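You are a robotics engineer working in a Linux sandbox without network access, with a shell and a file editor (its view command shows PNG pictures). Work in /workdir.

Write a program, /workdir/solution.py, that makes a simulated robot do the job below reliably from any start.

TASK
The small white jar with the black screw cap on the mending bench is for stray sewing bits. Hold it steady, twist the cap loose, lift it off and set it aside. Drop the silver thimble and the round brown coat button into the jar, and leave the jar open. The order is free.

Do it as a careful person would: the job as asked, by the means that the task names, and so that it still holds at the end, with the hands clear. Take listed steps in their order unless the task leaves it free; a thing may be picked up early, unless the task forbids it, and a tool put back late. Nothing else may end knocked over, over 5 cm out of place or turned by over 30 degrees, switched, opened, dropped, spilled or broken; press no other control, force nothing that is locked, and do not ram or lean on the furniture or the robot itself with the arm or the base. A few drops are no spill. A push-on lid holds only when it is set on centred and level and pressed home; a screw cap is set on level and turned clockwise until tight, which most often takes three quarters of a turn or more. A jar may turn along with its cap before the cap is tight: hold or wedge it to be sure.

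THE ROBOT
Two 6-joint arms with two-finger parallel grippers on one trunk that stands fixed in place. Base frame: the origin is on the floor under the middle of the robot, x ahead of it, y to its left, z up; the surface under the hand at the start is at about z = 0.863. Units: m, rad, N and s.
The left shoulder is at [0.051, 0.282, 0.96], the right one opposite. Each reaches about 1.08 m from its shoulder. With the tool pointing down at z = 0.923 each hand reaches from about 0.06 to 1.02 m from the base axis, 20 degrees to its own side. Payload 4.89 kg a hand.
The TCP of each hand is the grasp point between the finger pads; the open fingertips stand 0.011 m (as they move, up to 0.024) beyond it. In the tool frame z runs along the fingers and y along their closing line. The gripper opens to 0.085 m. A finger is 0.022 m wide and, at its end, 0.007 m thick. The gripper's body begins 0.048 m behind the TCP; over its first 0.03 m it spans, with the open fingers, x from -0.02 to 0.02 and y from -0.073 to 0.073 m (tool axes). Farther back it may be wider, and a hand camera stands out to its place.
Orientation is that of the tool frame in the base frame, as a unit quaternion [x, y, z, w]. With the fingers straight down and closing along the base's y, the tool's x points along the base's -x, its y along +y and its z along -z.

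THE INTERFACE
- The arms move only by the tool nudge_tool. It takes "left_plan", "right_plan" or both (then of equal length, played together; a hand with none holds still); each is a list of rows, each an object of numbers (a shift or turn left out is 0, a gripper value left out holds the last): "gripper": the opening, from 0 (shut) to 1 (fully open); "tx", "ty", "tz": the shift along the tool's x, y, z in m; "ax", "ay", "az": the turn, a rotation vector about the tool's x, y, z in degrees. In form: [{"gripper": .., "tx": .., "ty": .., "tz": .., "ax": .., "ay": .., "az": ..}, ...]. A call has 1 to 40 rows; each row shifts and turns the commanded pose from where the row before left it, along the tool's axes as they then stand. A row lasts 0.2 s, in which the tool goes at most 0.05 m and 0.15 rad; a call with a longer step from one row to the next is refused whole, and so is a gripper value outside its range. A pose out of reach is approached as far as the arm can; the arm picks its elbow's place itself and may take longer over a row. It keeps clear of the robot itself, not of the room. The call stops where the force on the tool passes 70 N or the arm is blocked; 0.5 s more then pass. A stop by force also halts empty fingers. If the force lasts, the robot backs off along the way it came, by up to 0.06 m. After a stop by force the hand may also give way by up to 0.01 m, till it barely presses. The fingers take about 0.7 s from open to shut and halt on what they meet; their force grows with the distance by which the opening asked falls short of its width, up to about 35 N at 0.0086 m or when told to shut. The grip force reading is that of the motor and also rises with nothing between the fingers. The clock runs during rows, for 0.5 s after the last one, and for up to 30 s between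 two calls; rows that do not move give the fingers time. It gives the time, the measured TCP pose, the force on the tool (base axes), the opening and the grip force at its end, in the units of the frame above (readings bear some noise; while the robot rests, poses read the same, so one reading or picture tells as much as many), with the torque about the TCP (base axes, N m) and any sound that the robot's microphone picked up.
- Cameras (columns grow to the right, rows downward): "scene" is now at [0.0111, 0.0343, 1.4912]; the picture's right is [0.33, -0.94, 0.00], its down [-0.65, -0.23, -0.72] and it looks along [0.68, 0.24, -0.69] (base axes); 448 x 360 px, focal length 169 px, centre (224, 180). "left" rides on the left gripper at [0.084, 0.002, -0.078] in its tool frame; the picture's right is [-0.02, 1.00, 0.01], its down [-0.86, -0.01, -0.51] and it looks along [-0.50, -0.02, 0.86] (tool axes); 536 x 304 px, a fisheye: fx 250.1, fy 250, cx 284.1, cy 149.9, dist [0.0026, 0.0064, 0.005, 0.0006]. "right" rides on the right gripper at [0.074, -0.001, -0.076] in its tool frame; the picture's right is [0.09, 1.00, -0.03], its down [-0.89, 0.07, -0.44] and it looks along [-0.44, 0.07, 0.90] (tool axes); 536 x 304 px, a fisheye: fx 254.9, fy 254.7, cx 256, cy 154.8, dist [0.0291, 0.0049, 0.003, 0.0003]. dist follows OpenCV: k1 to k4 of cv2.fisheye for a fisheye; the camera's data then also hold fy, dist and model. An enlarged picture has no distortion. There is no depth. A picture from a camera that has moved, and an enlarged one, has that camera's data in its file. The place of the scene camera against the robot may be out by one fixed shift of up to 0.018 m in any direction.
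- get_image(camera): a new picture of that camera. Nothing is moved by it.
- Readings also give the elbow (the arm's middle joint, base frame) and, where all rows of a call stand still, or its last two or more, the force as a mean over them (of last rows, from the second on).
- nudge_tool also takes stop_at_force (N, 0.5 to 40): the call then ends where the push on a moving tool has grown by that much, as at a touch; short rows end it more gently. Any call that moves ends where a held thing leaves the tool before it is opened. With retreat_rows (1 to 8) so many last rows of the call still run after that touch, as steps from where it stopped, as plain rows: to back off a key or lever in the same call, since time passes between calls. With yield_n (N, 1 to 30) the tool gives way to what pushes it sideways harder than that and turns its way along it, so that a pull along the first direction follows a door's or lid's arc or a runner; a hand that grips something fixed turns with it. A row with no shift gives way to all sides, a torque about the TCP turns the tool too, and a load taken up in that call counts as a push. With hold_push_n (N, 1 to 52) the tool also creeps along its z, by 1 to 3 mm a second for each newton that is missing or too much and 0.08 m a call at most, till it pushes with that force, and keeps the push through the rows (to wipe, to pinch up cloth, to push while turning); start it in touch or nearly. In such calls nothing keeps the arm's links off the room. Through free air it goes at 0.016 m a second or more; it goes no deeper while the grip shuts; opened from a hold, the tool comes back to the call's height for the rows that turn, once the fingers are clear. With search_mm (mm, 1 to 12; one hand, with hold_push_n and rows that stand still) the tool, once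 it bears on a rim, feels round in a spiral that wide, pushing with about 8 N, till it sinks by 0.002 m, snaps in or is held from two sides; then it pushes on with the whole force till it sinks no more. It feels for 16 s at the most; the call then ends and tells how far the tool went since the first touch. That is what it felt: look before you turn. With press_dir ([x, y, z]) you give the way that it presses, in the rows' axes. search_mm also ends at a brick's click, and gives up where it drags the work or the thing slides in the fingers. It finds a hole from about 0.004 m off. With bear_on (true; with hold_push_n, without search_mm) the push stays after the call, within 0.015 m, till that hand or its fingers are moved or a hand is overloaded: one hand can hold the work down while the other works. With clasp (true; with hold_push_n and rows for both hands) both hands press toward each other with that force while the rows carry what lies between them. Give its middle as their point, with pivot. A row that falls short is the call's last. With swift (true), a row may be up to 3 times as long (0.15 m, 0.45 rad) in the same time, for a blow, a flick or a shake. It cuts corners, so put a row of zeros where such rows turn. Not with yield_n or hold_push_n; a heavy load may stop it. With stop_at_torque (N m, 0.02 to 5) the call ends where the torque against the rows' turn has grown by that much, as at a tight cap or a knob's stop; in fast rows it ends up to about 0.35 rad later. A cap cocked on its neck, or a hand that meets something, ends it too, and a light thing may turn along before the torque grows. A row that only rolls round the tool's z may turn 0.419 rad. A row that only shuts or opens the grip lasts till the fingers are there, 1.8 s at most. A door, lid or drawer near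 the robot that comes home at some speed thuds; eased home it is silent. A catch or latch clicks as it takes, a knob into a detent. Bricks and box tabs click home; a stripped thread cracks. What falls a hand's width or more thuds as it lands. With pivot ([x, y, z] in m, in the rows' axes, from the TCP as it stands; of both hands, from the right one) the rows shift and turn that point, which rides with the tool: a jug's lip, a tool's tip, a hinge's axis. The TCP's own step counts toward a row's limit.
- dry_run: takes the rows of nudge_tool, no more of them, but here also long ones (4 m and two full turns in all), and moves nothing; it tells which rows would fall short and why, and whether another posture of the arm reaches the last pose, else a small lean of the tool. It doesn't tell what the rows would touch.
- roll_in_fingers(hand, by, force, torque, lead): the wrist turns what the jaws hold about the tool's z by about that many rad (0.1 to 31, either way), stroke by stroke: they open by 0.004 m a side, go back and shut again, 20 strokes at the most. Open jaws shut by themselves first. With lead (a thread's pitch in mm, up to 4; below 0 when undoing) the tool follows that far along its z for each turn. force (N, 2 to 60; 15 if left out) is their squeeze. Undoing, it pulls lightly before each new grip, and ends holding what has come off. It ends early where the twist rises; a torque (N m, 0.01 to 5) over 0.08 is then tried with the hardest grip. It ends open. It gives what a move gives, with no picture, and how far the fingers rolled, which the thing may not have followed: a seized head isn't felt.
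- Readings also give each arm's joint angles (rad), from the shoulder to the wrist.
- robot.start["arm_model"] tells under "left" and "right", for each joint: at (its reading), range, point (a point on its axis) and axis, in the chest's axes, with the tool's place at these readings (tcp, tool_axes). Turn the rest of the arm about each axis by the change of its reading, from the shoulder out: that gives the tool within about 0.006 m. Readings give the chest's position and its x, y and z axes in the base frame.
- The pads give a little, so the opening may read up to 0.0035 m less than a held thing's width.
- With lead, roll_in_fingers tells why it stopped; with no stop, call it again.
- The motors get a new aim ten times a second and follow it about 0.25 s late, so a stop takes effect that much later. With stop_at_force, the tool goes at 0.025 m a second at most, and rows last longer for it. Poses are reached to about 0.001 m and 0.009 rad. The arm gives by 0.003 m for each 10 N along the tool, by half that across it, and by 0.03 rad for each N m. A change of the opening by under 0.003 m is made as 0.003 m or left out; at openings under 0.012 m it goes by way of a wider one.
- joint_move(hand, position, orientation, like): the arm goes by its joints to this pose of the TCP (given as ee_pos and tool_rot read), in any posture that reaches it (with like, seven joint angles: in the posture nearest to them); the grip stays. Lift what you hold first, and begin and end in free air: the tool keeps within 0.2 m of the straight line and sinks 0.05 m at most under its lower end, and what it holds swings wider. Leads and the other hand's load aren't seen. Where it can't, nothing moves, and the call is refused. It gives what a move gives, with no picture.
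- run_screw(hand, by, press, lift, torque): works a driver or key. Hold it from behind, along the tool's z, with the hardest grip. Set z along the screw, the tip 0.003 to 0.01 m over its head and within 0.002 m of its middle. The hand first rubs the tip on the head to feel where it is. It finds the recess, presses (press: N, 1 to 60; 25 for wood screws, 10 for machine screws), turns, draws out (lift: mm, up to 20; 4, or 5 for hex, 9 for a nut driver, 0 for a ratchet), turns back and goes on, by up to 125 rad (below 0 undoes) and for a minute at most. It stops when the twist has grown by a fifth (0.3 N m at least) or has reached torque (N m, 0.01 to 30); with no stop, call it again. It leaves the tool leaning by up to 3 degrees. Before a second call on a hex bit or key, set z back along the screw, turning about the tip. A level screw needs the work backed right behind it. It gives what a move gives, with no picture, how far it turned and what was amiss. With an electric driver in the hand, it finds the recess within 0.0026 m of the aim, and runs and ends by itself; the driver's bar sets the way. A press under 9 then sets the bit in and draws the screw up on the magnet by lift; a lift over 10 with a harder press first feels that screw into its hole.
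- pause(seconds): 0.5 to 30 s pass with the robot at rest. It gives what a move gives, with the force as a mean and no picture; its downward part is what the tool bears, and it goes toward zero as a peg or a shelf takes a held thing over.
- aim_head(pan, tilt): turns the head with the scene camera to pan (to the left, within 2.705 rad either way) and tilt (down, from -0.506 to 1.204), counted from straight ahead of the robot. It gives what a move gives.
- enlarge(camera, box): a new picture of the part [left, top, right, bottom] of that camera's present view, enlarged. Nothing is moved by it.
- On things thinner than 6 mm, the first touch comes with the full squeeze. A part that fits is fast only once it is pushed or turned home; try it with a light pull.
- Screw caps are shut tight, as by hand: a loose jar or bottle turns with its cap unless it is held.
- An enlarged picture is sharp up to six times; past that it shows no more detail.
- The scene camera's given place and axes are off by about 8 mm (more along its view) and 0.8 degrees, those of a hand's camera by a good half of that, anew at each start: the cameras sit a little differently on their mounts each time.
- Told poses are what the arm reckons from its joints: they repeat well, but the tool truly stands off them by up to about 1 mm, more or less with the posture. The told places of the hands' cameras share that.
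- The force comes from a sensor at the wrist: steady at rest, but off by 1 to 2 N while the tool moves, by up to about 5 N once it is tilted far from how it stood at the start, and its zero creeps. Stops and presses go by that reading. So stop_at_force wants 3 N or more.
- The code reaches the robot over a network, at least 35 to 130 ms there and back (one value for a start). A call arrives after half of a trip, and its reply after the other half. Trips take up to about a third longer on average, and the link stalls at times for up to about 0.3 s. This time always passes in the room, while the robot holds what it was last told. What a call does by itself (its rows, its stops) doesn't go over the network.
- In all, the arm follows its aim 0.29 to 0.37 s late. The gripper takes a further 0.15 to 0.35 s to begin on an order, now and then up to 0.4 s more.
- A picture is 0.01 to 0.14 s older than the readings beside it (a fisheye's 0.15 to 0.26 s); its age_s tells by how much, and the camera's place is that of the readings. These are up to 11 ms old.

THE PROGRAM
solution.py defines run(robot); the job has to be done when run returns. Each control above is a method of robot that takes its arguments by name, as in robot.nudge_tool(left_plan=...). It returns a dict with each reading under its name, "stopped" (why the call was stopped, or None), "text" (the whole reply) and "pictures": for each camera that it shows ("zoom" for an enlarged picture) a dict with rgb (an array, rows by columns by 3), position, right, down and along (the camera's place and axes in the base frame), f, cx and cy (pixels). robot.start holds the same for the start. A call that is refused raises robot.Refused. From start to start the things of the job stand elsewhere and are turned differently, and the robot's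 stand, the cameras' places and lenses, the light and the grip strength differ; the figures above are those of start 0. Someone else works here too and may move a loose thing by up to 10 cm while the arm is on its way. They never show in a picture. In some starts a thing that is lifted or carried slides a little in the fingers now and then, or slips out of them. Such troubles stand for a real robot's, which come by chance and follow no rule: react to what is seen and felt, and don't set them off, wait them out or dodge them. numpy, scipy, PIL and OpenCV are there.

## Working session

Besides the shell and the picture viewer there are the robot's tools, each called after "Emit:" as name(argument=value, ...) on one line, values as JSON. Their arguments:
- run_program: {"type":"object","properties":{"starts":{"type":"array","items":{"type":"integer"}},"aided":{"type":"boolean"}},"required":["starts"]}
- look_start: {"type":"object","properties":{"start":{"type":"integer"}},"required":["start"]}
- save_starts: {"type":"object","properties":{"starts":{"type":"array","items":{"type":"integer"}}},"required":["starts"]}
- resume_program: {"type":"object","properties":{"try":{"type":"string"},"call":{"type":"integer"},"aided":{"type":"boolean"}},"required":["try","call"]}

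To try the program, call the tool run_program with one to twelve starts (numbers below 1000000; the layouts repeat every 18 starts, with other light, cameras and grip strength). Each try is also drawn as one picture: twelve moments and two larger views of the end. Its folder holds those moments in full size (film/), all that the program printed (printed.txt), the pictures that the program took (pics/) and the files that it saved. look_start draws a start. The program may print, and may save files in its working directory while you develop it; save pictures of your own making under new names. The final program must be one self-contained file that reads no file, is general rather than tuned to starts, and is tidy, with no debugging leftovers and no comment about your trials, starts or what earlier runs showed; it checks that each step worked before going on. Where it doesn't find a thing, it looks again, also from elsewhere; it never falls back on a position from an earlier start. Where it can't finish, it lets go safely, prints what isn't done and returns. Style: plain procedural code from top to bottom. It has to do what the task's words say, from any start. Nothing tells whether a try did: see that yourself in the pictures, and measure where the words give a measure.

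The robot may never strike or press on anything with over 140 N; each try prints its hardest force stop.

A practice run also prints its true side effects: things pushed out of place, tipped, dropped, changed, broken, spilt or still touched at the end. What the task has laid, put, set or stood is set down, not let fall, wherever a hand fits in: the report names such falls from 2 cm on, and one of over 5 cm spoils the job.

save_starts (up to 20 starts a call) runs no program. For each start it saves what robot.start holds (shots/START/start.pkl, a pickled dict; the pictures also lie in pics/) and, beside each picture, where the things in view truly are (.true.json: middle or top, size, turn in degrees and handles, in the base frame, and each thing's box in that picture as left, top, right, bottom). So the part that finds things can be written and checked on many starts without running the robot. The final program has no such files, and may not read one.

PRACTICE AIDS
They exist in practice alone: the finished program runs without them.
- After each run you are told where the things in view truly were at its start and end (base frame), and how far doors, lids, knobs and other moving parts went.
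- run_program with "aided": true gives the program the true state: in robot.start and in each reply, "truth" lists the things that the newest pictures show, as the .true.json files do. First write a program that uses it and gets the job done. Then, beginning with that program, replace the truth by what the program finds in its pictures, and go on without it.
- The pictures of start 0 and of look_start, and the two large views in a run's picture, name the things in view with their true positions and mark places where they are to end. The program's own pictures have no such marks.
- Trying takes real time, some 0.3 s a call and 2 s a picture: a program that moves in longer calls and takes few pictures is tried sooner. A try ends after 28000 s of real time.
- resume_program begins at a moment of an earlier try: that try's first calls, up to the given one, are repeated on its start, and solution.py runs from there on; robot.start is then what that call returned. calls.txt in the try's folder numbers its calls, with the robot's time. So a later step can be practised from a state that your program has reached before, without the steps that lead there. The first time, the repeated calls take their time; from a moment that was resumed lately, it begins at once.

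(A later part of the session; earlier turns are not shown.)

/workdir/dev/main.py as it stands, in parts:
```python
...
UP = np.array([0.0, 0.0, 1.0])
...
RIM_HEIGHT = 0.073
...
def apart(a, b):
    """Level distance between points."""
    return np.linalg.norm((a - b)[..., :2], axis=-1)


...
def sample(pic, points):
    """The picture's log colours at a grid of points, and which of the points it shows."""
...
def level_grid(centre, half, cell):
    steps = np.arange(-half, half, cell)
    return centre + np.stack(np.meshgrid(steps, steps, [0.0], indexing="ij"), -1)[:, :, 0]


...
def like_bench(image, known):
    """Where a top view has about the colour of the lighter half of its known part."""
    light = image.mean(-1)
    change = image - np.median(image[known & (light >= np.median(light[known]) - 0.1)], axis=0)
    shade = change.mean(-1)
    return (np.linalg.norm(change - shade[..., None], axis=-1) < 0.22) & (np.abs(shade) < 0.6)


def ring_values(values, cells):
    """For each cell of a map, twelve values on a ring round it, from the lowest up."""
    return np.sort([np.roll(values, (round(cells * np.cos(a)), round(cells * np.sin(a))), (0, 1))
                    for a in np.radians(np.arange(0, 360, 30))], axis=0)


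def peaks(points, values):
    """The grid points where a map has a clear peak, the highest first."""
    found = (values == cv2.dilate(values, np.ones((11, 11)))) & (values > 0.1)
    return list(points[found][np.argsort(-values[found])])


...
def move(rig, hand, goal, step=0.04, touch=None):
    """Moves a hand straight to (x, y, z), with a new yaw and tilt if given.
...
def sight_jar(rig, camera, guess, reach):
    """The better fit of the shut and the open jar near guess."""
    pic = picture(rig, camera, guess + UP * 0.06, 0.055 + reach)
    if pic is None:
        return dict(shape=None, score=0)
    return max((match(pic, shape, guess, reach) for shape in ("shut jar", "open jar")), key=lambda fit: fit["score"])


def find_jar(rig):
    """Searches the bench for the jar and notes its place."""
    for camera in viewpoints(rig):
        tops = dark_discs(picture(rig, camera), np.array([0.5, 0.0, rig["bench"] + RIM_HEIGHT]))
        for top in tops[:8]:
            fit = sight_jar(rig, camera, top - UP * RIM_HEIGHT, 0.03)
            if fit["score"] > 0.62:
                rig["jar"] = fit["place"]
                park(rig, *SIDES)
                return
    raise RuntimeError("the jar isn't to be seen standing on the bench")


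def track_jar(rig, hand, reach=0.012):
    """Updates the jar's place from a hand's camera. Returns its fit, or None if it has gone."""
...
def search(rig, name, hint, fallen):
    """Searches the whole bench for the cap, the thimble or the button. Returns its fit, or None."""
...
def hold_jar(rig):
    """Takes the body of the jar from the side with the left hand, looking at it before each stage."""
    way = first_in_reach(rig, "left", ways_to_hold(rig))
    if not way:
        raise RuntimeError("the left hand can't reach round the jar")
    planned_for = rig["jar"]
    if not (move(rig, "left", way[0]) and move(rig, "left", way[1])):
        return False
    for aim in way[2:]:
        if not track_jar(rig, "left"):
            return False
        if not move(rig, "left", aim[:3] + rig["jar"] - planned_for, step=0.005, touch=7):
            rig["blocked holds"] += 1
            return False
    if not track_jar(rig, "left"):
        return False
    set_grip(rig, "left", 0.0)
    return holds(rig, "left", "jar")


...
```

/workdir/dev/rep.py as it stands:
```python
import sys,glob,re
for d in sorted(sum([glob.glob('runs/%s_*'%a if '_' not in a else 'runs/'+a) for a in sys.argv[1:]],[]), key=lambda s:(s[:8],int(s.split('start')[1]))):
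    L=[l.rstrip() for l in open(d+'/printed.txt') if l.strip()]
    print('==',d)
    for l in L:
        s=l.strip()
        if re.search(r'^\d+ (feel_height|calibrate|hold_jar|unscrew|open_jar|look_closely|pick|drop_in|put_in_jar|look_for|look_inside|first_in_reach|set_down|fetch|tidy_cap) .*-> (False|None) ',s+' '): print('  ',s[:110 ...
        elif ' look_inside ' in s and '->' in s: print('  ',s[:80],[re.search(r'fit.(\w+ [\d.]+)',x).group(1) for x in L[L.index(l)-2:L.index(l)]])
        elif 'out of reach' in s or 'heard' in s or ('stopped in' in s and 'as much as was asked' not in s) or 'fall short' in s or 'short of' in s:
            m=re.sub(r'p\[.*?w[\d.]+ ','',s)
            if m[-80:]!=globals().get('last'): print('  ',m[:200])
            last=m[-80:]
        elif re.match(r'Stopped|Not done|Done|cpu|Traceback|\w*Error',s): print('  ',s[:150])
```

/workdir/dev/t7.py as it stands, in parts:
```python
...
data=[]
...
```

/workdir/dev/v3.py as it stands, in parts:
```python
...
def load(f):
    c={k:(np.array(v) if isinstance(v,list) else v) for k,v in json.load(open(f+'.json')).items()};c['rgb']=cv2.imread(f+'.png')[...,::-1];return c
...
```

View /workdir/dev/m1.png

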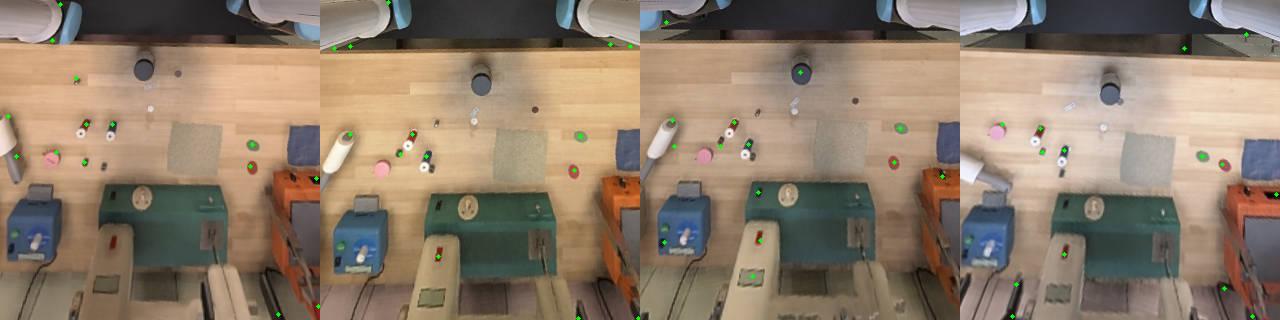

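```bash
cd /workdir && python - <<'EOF'
s=open('dev/t7.py').read()
s=s[:s.index('def dd(')]+'''
for d in sorted(glob.glob('runs/010*')+glob.glob('runs/009*')):
    j=np.array(eval(re.search(r'TRUE odds jar \\((\\[.*?\\])',open(d+'/printed.txt').read()).group(1)))
    fs=sorted(glob.glob(d+'/pics/*_scene.json'))
    for f in (fs[2],fs[4]):
        c={k:np.array(v) if isinstance(v,list) else v for k,v in json.load(open(f)).items()}; c['rgb']=cv2.imread(f[:-4]+'png')[...,::-1]
        data.append(('run',c,j))
def dd(pic,centre,k,r,n,red):
    points = M.level_grid(centre, 0.48, 0.006)
    image, shown = M.sample(pic, points)
    light = image[...,0] if red else image.mean(-1)
    inner=cv2.GaussianBlur(cv2.dilate(light,np.ones((n,n))), (0, 0), 1.0)
    return M.peaks(points, (M.ring_values(light, r)[k] - inner) * shown)
for a in ((1,9,3,0),(1,9,3,1),(1,8,3,1),(2,8,3,1),(2,9,3,1),(1,8,5,1)):
    out={}
    for cam,pic,c in data:
        P=dd(pic,np.array([.5,0,.936]),*a)
        r=[k for k,p in enumerate(P) if M.apart(p,c)<0.04]
        out.setdefault(cam,[]).append(str(r[0]) if r else '-')
    print(a,{k:' '.join(v) for k,v in out.items()})
'''
open('dev/t7.py','w').write(s)
EOF
python dev/t7.py
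```

```text
(1, 9, 3, 0) {'scene': '2 3 6 13 8 1 3 2 1 3 3 1 1 1 0 9 3 6 1 3 - 13 8 1 1 2 1 1 0 0 7 1 1 2 1 8 1 -', 'right': '0 - - - - 1 0 - 0 - 0 0 - 0 0 - 0 - 0 - - - - 0 0 0 0 0 0 0 - 0 0 - 0 - 0 -', 'run': '1 2 1 7 2 1 2 2 1 0 6 6 0 2 2 3 0 4 3 1'}
(1, 9, 3, 1) {'scene': '1 0 0 5 4 1 2 1 1 2 2 0 0 0 0 1 1 1 0 2 6 6 2 1 0 2 0 0 0 0 2 0 1 2 0 5 0 6', 'right': '0 - - - - 1 0 - 0 - 0 0 - 0 0 - 0 - 0 - - - - 0 0 0 0 0 0 0 - 0 0 - 0 - 0 -', 'run': '0 2 0 7 0 1 0 2 0 1 2 4 0 3 1 3 0 1 1 2'}
(1, 8, 3, 1) {'scene': '1 0 0 4 3 1 2 2 1 1 2 0 0 1 0 4 0 3 0 2 5 5 2 1 0 2 0 0 0 0 1 0 1 2 0 3 0 5', 'right': '0 - - - - 0 0 - 0 - 0 0 - 0 0 - 0 - 0 - - - - 0 0 0 0 0 0 0 - 0 0 - 0 - 0 -', 'run': '0 2 0 6 0 1 0 2 0 2 4 4 0 3 1 2 0 1 1 2'}
(2, 8, 3, 1) {'scene': '1 0 2 4 3 1 2 1 1 1 2 0 0 1 0 2 2 2 0 3 7 4 4 1 0 2 0 2 0 0 2 0 1 3 0 5 1 4', 'right': '1 - - - - 1 0 - 0 5 0 0 - 0 0 - 0 11 0 - - - - 0 0 0 0 0 0 0 - 0 0 - 0 - 0 1', 'run': '0 2 0 8 0 3 0 2 1 2 3 8 0 3 2 3 0 2 1 3'}
(2, 9, 3, 1) {'scene': '2 0 4 2 4 1 2 1 1 2 3 0 1 1 0 0 3 2 0 3 6 4 5 1 1 2 0 1 0 0 3 0 1 3 0 4 1 2', 'right': '1 - - - - 1 0 - 0 5 0 0 - 0 0 - 0 11 0 - - - - 1 0 0 0 0 0 0 - 0 0 - 0 - 1 0', 'run': '1 5 0 11 2 3 2 4 1 2 4 10 1 3 1 7 0 3 2 4'}
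(1, 8, 5, 1) {'scene': '0 0 0 0 2 0 1 0 1 0 1 0 0 0 0 1 0 1 0 0 1 2 1 0 0 0 0 0 0 0 0 0 0 2 0 3 0 3', 'right': '0 - - - - 0 0 - 0 - 0 0 - 0 0 - 0 - 0 - - - - 0 0 0 0 0 0 0 - 0 0 - 0 - 0 -', 'run': '0 4 0 - 0 - 0 - 0 1 2 - 0 3 0 1 0 3 0 4'}
```

```bash
cd /workdir && cat > dev/ed.py <<'EOF'
P='/workdir/dev/main.py'
s=open(P).read()
def rep(a,b):
    global s
    assert s.count(a)>=1,a
    s=s.replace(a,b); open(P,'w').write(s)
def repfun(name,new):
    global s
    i=s.index('\ndef %s('%name)+1; j=s.find('\n\n\n',i)
    s=s[:i]+new.strip('\n')+(s[j:] if j>0 else '\n') if new else s[:i]+s[j+3:]
    open(P,'w').write(s)
EOF
cd dev && python - <<'EOF'
from ed import *
rep('''    light = image.mean(-1)
    return peaks(points, (ring_values(light, 7)[3] - cv2.GaussianBlur(light, (0, 0), 2.0)) * shown)''','''    red = image[..., 0]
    inner = cv2.GaussianBlur(cv2.dilate(red, np.ones((3, 3))), (0, 0), 1.0)
    return peaks(points, (ring_values(red, 8)[1] - inner) * shown)''')
rep('''        for top in tops[:8]:
            fit = sight_jar(rig, camera, top - UP * RIM_HEIGHT, 0.03)''','''        for guess in [rig["jar"]] + [top - UP * RIM_HEIGHT for top in tops[:14]]:
            fit = sight_jar(rig, camera, guess, 0.035)''')
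rep('''    if not (move(rig, "left", way[0]) and move(rig, "left", way[1])):
        return False''','''    if not (move(rig, "left", way[0]) and track_jar(rig, "left", 0.03)
            and move(rig, "left", way[1] + np.r_[rig["jar"] - planned_for, 0, 0])):
        return False''')
EOF
cd .. && cat dev/main.py dev/dbg.py > solution.py
```

```text
(no output)
```

Emit:
run_program(starts=[0,4,10,11], aided=true)

```text
start 0: the program ran to its end; ended at 225 s after 169 calls; force stops 0; side effects: none; picture: runs/014_start0/film.png
truly, at the start (base frame, m): odds jar middle [0.396, 0.011, 0.9], turned -174.0 degrees; thimble middle [0.606, -0.027, 0.873], turned -161.0 degrees; coat button middle [0.264, 0.353, 0.865], turned 66.0 degrees; thread tension dial middle [0.75, 0.173, 1.098], turned to 90.0 degrees (shut 0.0, open 180.0); odds jar cap middle [0.396, 0.011, 0.932], turned -174.0 degrees; heat press clamp lever middle [0.733, 0.446, 1.076], turned to 100.0 degrees (shut 0.0, open 100.0); presser foot lever middle [0.795, 0.294, 1.026], slid to 0.0002 (shut 0.0, open 0.015); cocktail napkin middle [0.592, 0.194, 0.864], its own corners [[0.499, 0.283, 0.864], [0.503, 0.106, 0.864], [0.68, 0.108, 0.864], [0.676, 0.285, 0.864]], 100% lying open; shuttle cover middle [0.711, 0.247, 0.904], turned to -0.0 degrees (shut 0.0, open 80.0); thread spool middle [0.512, -0.109, 0.888], turned -137.0 degrees; thread spool middle [0.838, 0.058, 1.158], turned -175.0 degrees; size tab middle [0.496, -0.045, 0.864], turned -120.0 degrees; iron-on patch middle [0.608, 0.417, 0.864], turned -161.0 degrees; iron-on patch middle [0.521, 0.486, 0.864], turned 160.0 degrees; coat button middle [0.577, 0.034, 0.865], turned -175.0 degrees; thread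 spool middle [0.548, -0.233, 0.888], turned -132.0 degrees
truly, at the end (base frame, m): odds jar middle [0.396, 0.011, 0.9], turned -174.0 degrees; thimble middle [0.384, 0.024, 0.875], turned -72.0 degrees; coat button middle [0.4, 0.0, 0.869], turned 34.0 degrees; thread spool middle [0.548, -0.233, 0.888], turned -132.0 degrees; sewing tape measure middle [0.592, -0.306, 0.87], turned 83.0 degrees; odds jar cap middle [0.396, -0.119, 0.871], turned 75.0 degrees; iron-on patch middle [0.521, 0.486, 0.864], turned 160.0 degrees; thread spool middle [0.512, -0.109, 0.888], turned -137.0 degrees; lint roller middle [0.665, -0.427, 0.889], turned -168.0 degrees; iron-on patch middle [0.608, 0.417, 0.864], turned -161.0 degrees; heat press clamp lever middle [0.733, 0.446, 1.076], turned to 100.0 degrees (shut 0.0, open 100.0); cocktail napkin middle [0.592, 0.194, 0.864], its own corners [[0.499, 0.283, 0.864], [0.503, 0.106, 0.864], [0.68, 0.108, 0.864], [0.676, 0.285, 0.864]], 100% lying open; empty bobbin middle [0.639, -0.211, 0.869], turned 153.0 degrees; heat press dial middle [0.627, 0.526, 0.894], turned to 0.0 degrees (shut 0.0, open 200.0); shuttle cover middle [0.711, 0.247, 0.904], turned to -0.0 degrees (shut 0.0, open 80.0); size tab middle [0.496, -0.045, 0.864], turned -120.0 degrees
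truly, parts that move: thread tension dial turns from 0 (shut) to 180 (open) degrees: 90 at the start, 90 to 90 on the way, 90 at the end; heat press clamp lever turns from 0 (shut) to 100 (open) degrees: 100 at the start, 100 to 100 on the way, 100 at the end; presser foot lever slides from 0 (shut) to 15 (open) mm: 0.2 at the start, 0.2 to 0.2 on the way, 0.2 at the end; shuttle cover turns from 0 (shut) to 80 (open) degrees: -0 at the start, -0 to -0 on the way, -0 at the end; heat press dial turns from 0 (shut) to 200 (open) degrees: 0 at the start, 0 to 0 on the way, 0 at the end; stitch count dial turns from 0 (shut) to 90 (open) degrees: 0 at the start, 0 to 0 on the way, 0 at the end; sewing machine run switch turns from -10 (shut) to 10 (open) degrees: -10 at the start, -10 to -10 on the way, -10 at the end; sewing machine power switch turns from -10 (shut) to 10 (open) degrees: -10 at the start, -10 to -10 on the way, -10 at the end

start 4: the program ran to its end; ended at 236 s after 195 calls; force stops 0; side effects: none; picture: runs/014_start4/film.png
truly, at the start (base frame, m): odds jar middle [0.233, 0.037, 0.89], turned 165.0 degrees; thimble middle [0.344, -0.121, 0.863], turned -120.0 degrees; coat button middle [0.304, 0.064, 0.855], turned -53.0 degrees; thread tension dial middle [0.703, 0.135, 1.088], turned to 90.0 degrees (shut 0.0, open 180.0); needle bar middle [0.741, 0.212, 0.982], slid to -0.0 (shut 0.0, open 0.014); presser foot lever middle [0.76, 0.251, 1.017], slid to 0.0002 (shut 0.0, open 0.015); shuttle cover middle [0.673, 0.213, 0.894], turned to -0.0 degrees (shut 0.0, open 80.0); heat press clamp lever middle [0.714, 0.408, 1.066], turned to 100.0 degrees (shut 0.0, open 100.0); cocktail napkin middle [0.549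, 0.172, 0.854], its own corners [[0.465, 0.27, 0.854], [0.45, 0.093, 0.854], [0.627, 0.078, 0.854], [0.642, 0.254, 0.854]], 100% lying open; thread spool middle [0.779, 0.011, 1.148], turned 179.0 degrees; sewing machine middle [0.759, 0.061, 1.011], turned -91.0 degrees; bobbin winder middle [0.728, -0.068, 1.13], slid to 0.0 (shut 0.0, open 0.014); iron-on patch middle [0.599, 0.368, 0.854], turned -156.0 degrees; stitch count dial middle [0.666, -0.007, 0.891], turned to 0.0 degrees (shut 0.0, open 90.0); sewing machine run switch middle [0.692, -0.08, 0.978], turned to -10.0 degrees (shut -10.0, open 10.0); thread spool middle [0.454, -0.109, 0.878], turned 142.0 degrees
truly, at the end (base frame, m): odds jar middle [0.233, 0.037, 0.89], turned 165.0 degrees; thimble middle [0.221, 0.054, 0.865], turned 142.0 degrees; coat button middle [0.248, 0.046, 0.859], turned 103.0 degrees; sewing tape measure middle [0.475, -0.349, 0.861], turned 95.0 degrees; iron-on patch middle [0.489, 0.401, 0.854], turned 142.0 degrees; lint roller middle [0.535, -0.467, 0.879], turned -174.0 degrees; thread spool middle [0.454, -0.109, 0.878], turned 142.0 degrees; odds jar cap middle [0.268, -0.089, 0.861], turned 49.0 degrees; thread spool middle [0.528, -0.147, 0.878], turned 135.0 degrees; empty bobbin middle [0.554, -0.22, 0.859], turned -152.0 degrees; iron-on patch middle [0.599, 0.368, 0.854], turned -156.0 degrees; cocktail napkin middle [0.549, 0.172, 0.854], its own corners [[0.465, 0.27, 0.854], [0.45, 0.093, 0.854], [0.627, 0.078, 0.854], [0.642, 0.254, 0.854]], 100% lying open; heat press clamp lever middle [0.714, 0.408, 1.066], turned to 100.0 degrees (shut 0.0, open 100.0); heat press dial middle [0.617, 0.498, 0.884], turned to 0.0 degrees (shut 0.0, open 200.0);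 denim offcut middle [0.535, 0.572, 0.855], its own corners [[0.465, 0.645, 0.855], [0.464, 0.507, 0.856], [0.601, 0.501, 0.854], [0.602, 0.638, 0.856]], 100% lying open; size tab middle [0.339, 0.015, 0.854], turned -138.0 degrees
truly, parts that move: thread tension dial turns from 0 (shut) to 180 (open) degrees: 90 at the start, 90 to 90 on the way, 90 at the end; needle bar slides from 0 (shut) to 14 (open) mm: -0 at the start, -0 to -0 on the way, -0 at the end; presser foot lever slides from 0 (shut) to 15 (open) mm: 0.2 at the start, 0.2 to 0.2 on the way, 0.2 at the end; shuttle cover turns from 0 (shut) to 80 (open) degrees: -0 at the start, -0 to -0 on the way, -0 at the end; heat press clamp lever turns from 0 (shut) to 100 (open) degrees: 100 at the start, 100 to 100 on the way, 100 at the end; bobbin winder slides from 0 (shut) to 14 (open) mm: 0 at the start, 0 to 0 on the way, 0 at the end; stitch count dial turns from 0 (shut) to 90 (open) degrees: 0 at the start, 0 to 0 on the way, 0 at the end; sewing machine run switch turns from -10 (shut) to 10 (open) degrees: -10 at the start, -10 to -10 on the way, -10 at the end

start 10: the program ran to its end; ended at 299 s after 292 calls; force stops 0; side effects: none; picture: runs/014_start10/film.png
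truly, at the start (base frame, m): odds jar middle [0.597, -0.014, 0.887], turned 163.0 degrees; thimble middle [0.665, -0.075, 0.86], turned 166.0 degrees; coat button middle [0.51, 0.066, 0.852], turned -21.0 degrees; odds jar cap middle [0.597, -0.014, 0.919], turned 163.0 degrees; thread spool middle [0.643, -0.135, 0.875], turned 161.0 degrees; cocktail napkin middle [0.738, 0.168, 0.851], its own corners [[0.65, 0.262, 0.851], [0.643, 0.085, 0.851], [0.82, 0.076, 0.851], [0.828, 0.253, 0.851]], 100% lying open; thread spool middle [0.717, -0.171, 0.875], turned 145.0 degrees; lint roller middle [0.736, -0.484, 0.876], turned -176.0 degrees; empty bobbin middle [0.758, -0.237, 0.856], turned -138.0 degrees; sewing tape measure middle [0.78, -0.328, 0.858], turned -125.0 degrees; empty bobbin middle [0.796, -0.196, 0.856], turned -131.0 degrees; iron-on patch middle [0.692, 0.454, 0.851], turned -141.0 degrees; shuttle cover middle [0.86, 0.213, 0.891], turned to -0.0 degrees (shut 0.0, open 80.0); size tab middle [0.71, -0.04, 0.851], turned -140.0 degrees; heat press clamp lever middle [0.894, 0.41, 1.063], turned to 100.0 degrees (shut 0.0, open 100.0); iron-on patch middle [0.748, 0.441, 0.851], turned -142.0 degrees
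truly, at the end (base frame, m): odds jar middle [0.598, -0.015, 0.887], turned 164.0 degrees; thimble middle [0.596, -0.02, 0.867], turned 174.0 degrees; coat button middle [0.597, -0.019, 0.856], turned -23.0 degrees; heat press clamp lever middle [0.894, 0.41, 1.063], turned to 100.0 degrees (shut 0.0, open 100.0); thread spool middle [0.643, -0.135, 0.875], turned 161.0 degrees; thread spool middle [0.717, -0.171, 0.875], turned 145.0 degrees; lint roller middle [0.736, -0.484, 0.876], turned -176.0 degrees; iron-on patch middle [0.692, 0.454, 0.851], turned -141.0 degrees; empty bobbin middle [0.758, -0.237, 0.856], turned -138.0 degrees; sewing tape measure middle [0.78, -0.328, 0.858], turned -125.0 degrees; odds jar cap middle [0.538, -0.129, 0.858], turned 53.0 degrees; iron-on patch middle [0.748, 0.441, 0.851], turned -142.0 degrees; cocktail napkin middle [0.738, 0.168, 0.851], its own corners [[0.65, 0.262, 0.851], [0.643, 0.085, 0.851], [0.82, 0.076, 0.851], [0.828, 0.253, 0.851]], 100% lying open; thread tension dial middle [0.903, 0.137, 1.085], turned to 90.0 degrees (shut 0.0, open 180.0); empty bobbin middle [0.796, -0.196, 0.856], turned -131.0 degrees; heat press dial middle [0.794, 0.497, 0.881], turned to 0.0 degrees (shut 0.0, open 200.0)
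truly, parts that move: shuttle cover turns from 0 (shut) to 80 (open) degrees: -0 at the start, -0 to -0 on the way, -0 at the end; heat press clamp lever turns from 0 (shut) to 100 (open) degrees: 100 at the start, 100 to 100 on the way, 100 at the end; bobbin winder slides from 0 (shut) to 14 (open) mm: 0 at the start, 0 to 0 on the way, 0 at the end; heat press dial turns from 0 (shut) to 200 (open) degrees: 0 at the start, 0 to 0 on the way, 0 at the end; presser foot lever slides from 0 (shut) to 15 (open) mm: 0.2 at the start, 0.1 to 0.2 on the way, 0.1 at the end; needle bar slides from 0 (shut) to 14 (open) mm: -0 at the start, -0 to -0 on the way, -0 at the end; stitch count dial turns from 0 (shut) to 90 (open) degrees: 0 at the start, 0 to 0 on the way, 0 at the end; sewing machine power switch turns from -10 (shut) to 10 (open) degrees: -10 at the start, -10 to -10 on the way, -10 at the end

start 11: the program ran to its end; ended at 569 s after 1105 calls; force stops 0; side effects: none; picture: runs/014_start11/film.png
truly, at the start (base frame, m): odds jar middle [0.399, -0.039, 0.903], turned -172.0 degrees; thimble middle [0.569, -0.109, 0.877], turned -144.0 degrees; coat button middle [0.384, 0.023, 0.868], turned -24.0 degrees; thread tension dial middle [0.745, 0.106, 1.102], turned to 90.0 degrees (shut 0.0, open 180.0); cocktail napkin middle [0.593, 0.154, 0.867], its own corners [[0.516, 0.258, 0.867], [0.49, 0.083, 0.867], [0.665, 0.054, 0.868], [0.692, 0.229, 0.868]], 100% lying open; needle bar middle [0.788, 0.18, 0.995], slid to -0.0 (shut 0.0, open 0.014); presser foot lever middle [0.81, 0.217, 1.03], slid to 0.0002 (shut 0.0, open 0.015); shuttle cover middle [0.72, 0.186, 0.907], turned to -0.0 degrees (shut 0.0, open 80.0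); odds jar cap middle [0.399, -0.039, 0.936], turned -172.0 degrees; thread spool middle [0.811, -0.023, 1.162], turned 175.0 degrees; bobbin winder middle [0.755, -0.098, 1.144], slid to 0.0 (shut 0.0, open 0.014); sewing machine middle [0.795, 0.029, 1.024], turned -95.0 degrees; heat press clamp lever middle [0.775, 0.378, 1.08], turned to 100.0 degrees (shut 0.0, open 100.0); stitch count dial middle [0.697, -0.033, 0.905], turned to 0.0 degrees (shut 0.0, open 90.0); sewing machine run switch middle [0.718, -0.107, 0.992], turned to -10.0 degrees (shut -10.0, open 10.0); iron-on patch middle [0.605, 0.345, 0.868], turned -161.0 degrees
truly, at the end (base frame, m): odds jar middle [0.314, -0.042, 0.903], turned -170.0 degrees; thimble middle [0.323, -0.045, 0.882], turned -125.0 degrees; coat button middle [0.316, -0.039, 0.872], turned 55.0 degrees; thread spool middle [0.488, -0.271, 0.892], turned 147.0 degrees; odds jar cap middle [0.372, -0.165, 0.874], turned 77.0 degrees; lint roller middle [0.529, -0.474, 0.892], turned 152.0 degrees; thread spool middle [0.469, -0.134, 0.892], turned 163.0 degrees; sewing tape measure middle [0.551, -0.299, 0.874], turned -117.0 degrees; folded glasses middle [0.471, -0.592, 0.887], turned -74.0 degrees; empty bobbin middle [0.571, -0.198, 0.873], turned -141.0 degrees; iron-on patch middle [0.605, 0.345, 0.868], turned -161.0 degrees; empty bobbin middle [0.609, -0.171, 0.873], turned 153.0 degrees; cocktail napkin middle [0.593, 0.154, 0.867], its own corners [[0.516, 0.258, 0.867], [0.49, 0.083, 0.867], [0.665, 0.054, 0.868], [0.692, 0.229, 0.868]], 100% lying open; size tab middle [0.531, -0.06, 0.867], turned -91.0 degrees
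truly, parts that move: thread tension dial turns from 0 (shut) to 180 (open) degrees: 90 at the start, 90 to 90 on the way, 90 at the end; needle bar slides from 0 (shut) to 14 (open) mm: -0 at the start, -0 to -0 on the way, -0 at the end; presser foot lever slides from 0 (shut) to 15 (open) mm: 0.2 at the start, 0.1 to 0.2 on the way, 0.1 at the end; shuttle cover turns from 0 (shut) to 80 (open) degrees: -0 at the start, -0 to -0 on the way, -0 at the end; bobbin winder slides from 0 (shut) to 14 (open) mm: 0 at the start, 0 to 0 on the way, 0 at the end; heat press clamp lever turns from 0 (shut) to 100 (open) degrees: 100 at the start, 93.4 to 100 on the way, 93.4 at the end; stitch count dial turns from 0 (shut) to 90 (open) degrees: 0 at the start, 0 to 0 on the way, 0 at the end; sewing machine run switch turns from -10 (shut) to 10 (open) degrees: -10 at the start, -10 to -10 on the way, -10 at the end
```

```bash
cd /workdir && python dev/rep.py 014
```

```text
== runs/014_start0
   144 move  left [  0.2162   0.3491   0.9925 180.      90.    ] -> True ["left hand out of reach, approached as far as the arm can: row 6 (row 6: the arm would meet the robot's body; short by 0.004 m an
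   179 look_inside  left -> True ['button'] ['thimble 0.32', 'button 0.75']
   221 look_inside  right -> True ['thimble', 'button'] ['thimble 0.79', 'button 0.78']
   Done: the thimble and the button are in the open jar.
   cpu 7
== runs/014_start4
   184 look_inside  left -> True ['button'] ['thimble 0.29', 'button 0.55']
   187 look_for  scene thimble [0.2329 0.0367 0.8528] False -> None
   232 look_inside  right -> True ['thimble', 'button'] ['thimble 0.57', 'button 0.54']
   Done: the thimble and the button are in the open jar.
   cpu 9
== runs/014_start10
   185 look_inside  left -> True ['button'] ['thimble 0.28', 'button 0.77']
   216 pick  right thimble fit(thimble 0.78 [ 0.6669 -0.0754  0.8496]) list0 -> False
   230 first_in_reach  right <genexpr> -> None
   233 look_closely  right thimble [ 0.902  -0.0128  0.8496] True -> None
   236 first_in_reach  right <genexpr> -> None
   242 first_in_reach  right <genexpr> -> None
   242 first_in_reach  right <genexpr> -> None
   242 look_closely  right thimble [ 0.9228 -0.0146  0.8496] True -> None
   246 first_in_reach  right <genexpr> -> None
   246 first_in_reach  right <genexpr> -> None
   246 first_in_reach  right <genexpr> -> None
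   246 first_in_reach  right <genexpr> -> None
   246 look_closely  right thimble [ 0.9235 -0.0155  0.8496] True -> None
   246 look_for  scene thimble [ 0.9235 -0.0155  0.8496] True -> None
   296 look_inside  right -> True ['thimble', 'button'] ['thimble 0.76', 'button 0.66']
   Done: the thimble and the button are in the open jar.
   cpu 17
== runs/014_start11
   165 drop_in  left button -> False
   190 look_inside  left -> True ['button'] ['thimble 0.34', 'button 0.79']
   215 move  right [ 0.5704 -0.1088  0.9965] 0.0200 -> False ['stopped in row 5 (right hand): the held thing left the tool; the commanded pose is now the measured one']
   224 look_inside  right -> True ['button'] ['thimble 0.30', 'button 0.80']
   264 look_inside  right -> True ['button'] ['thimble 0.39', 'button 0.49']
   268 first_in_reach  right <genexpr> -> None
   268 first_in_reach  right <genexpr> -> None
   268 first_in_reach  right <genexpr> -> None
   268 first_in_reach  right <genexpr> -> None
   268 look_closely  right thimble [ 0.0928 -0.4611  0.8665] True -> None
   268 look_for  scene thimble [ 0.0928 -0.4611  0.8665] True -> None
   301 look_closely  left thimble [0.6675 0.3501 0.8665] True -> None
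   305 look_for  scene thimble [0.6675 0.3501 0.8665] True -> None
   326 look_closely  left thimble [0.6678 0.3502 0.8665] True -> None
   330 first_in_reach  left <genexpr> -> None
   330 first_in_reach  left <genexpr> -> None
   330 first_in_reach  left <genexpr> -> None
   330 first_in_reach  left <genexpr> -> None
   330 look_closely  left thimble [0.086  0.4753 0.8665] True -> None
   330 look_for  scene thimble [0.086  0.4753 0.8665] True -> None
   330 look_for  right thimble [0.086  0.4753 0.8665] True -> None
   330 look_for  left thimble [0.086  0.4753 0.8665] True -> None
   358 look_for  left thimble [0.086  0.4753 0.8665] True -> None
   368 look_for  left thimble [0.086  0.4753 0.8665] True -> None
   376 look_for  left thimble [0.086  0.4753 0.8665] True -> None
   404 look_closely  left thimble [0.331  0.0188 0.8665] True -> None
   407 look_for  scene thimble [0.331  0.0188 0.8665] True -> None
   407 look_for  right thimble [0.331  0.0188 0.8665] True -> None
   439 look_closely  right thimble [ 0.5199 -0.3425  0.8665] True -> None
   442 look_for  scene thimble [ 0.5199 -0.3425  0.8665] True -> None
   442 look_for  right thimble [ 0.5199 -0.3425  0.8665] True -> None
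   442 look_for  left thimble [ 0.5199 -0.3425  0.8665] True -> None
   464 look_for  left thimble [ 0.5199 -0.3425  0.8665] True -> None
   494 look_closely  left thimble [0.7684 0.328  0.8665] True -> None
   498 look_for  scene thimble [0.7684 0.328  0.8665] True -> None
   498 look_for  right thimble [0.7684 0.328  0.8665] True -> None
   498 look_for  left thimble [0.7684 0.328  0.8665] True -> None
   520 look_for  left thimble [0.7684 0.328  0.8665] True -> None
   530 look_for  left thimble [0.7684 0.328  0.8665] True -> None
   538 look_for  left thimble [0.7684 0.328  0.8665] True -> None
   565 look_closely  right thimble [ 0.7445 -0.0036  0.8665] True -> None
   569 fetch  thimble [ 0.3142 -0.0413  0.9965] True -> None
   569 put_in_jar  thimble -> False
   Not done: the thimble isn't seen in the jar
   cpu 132
```

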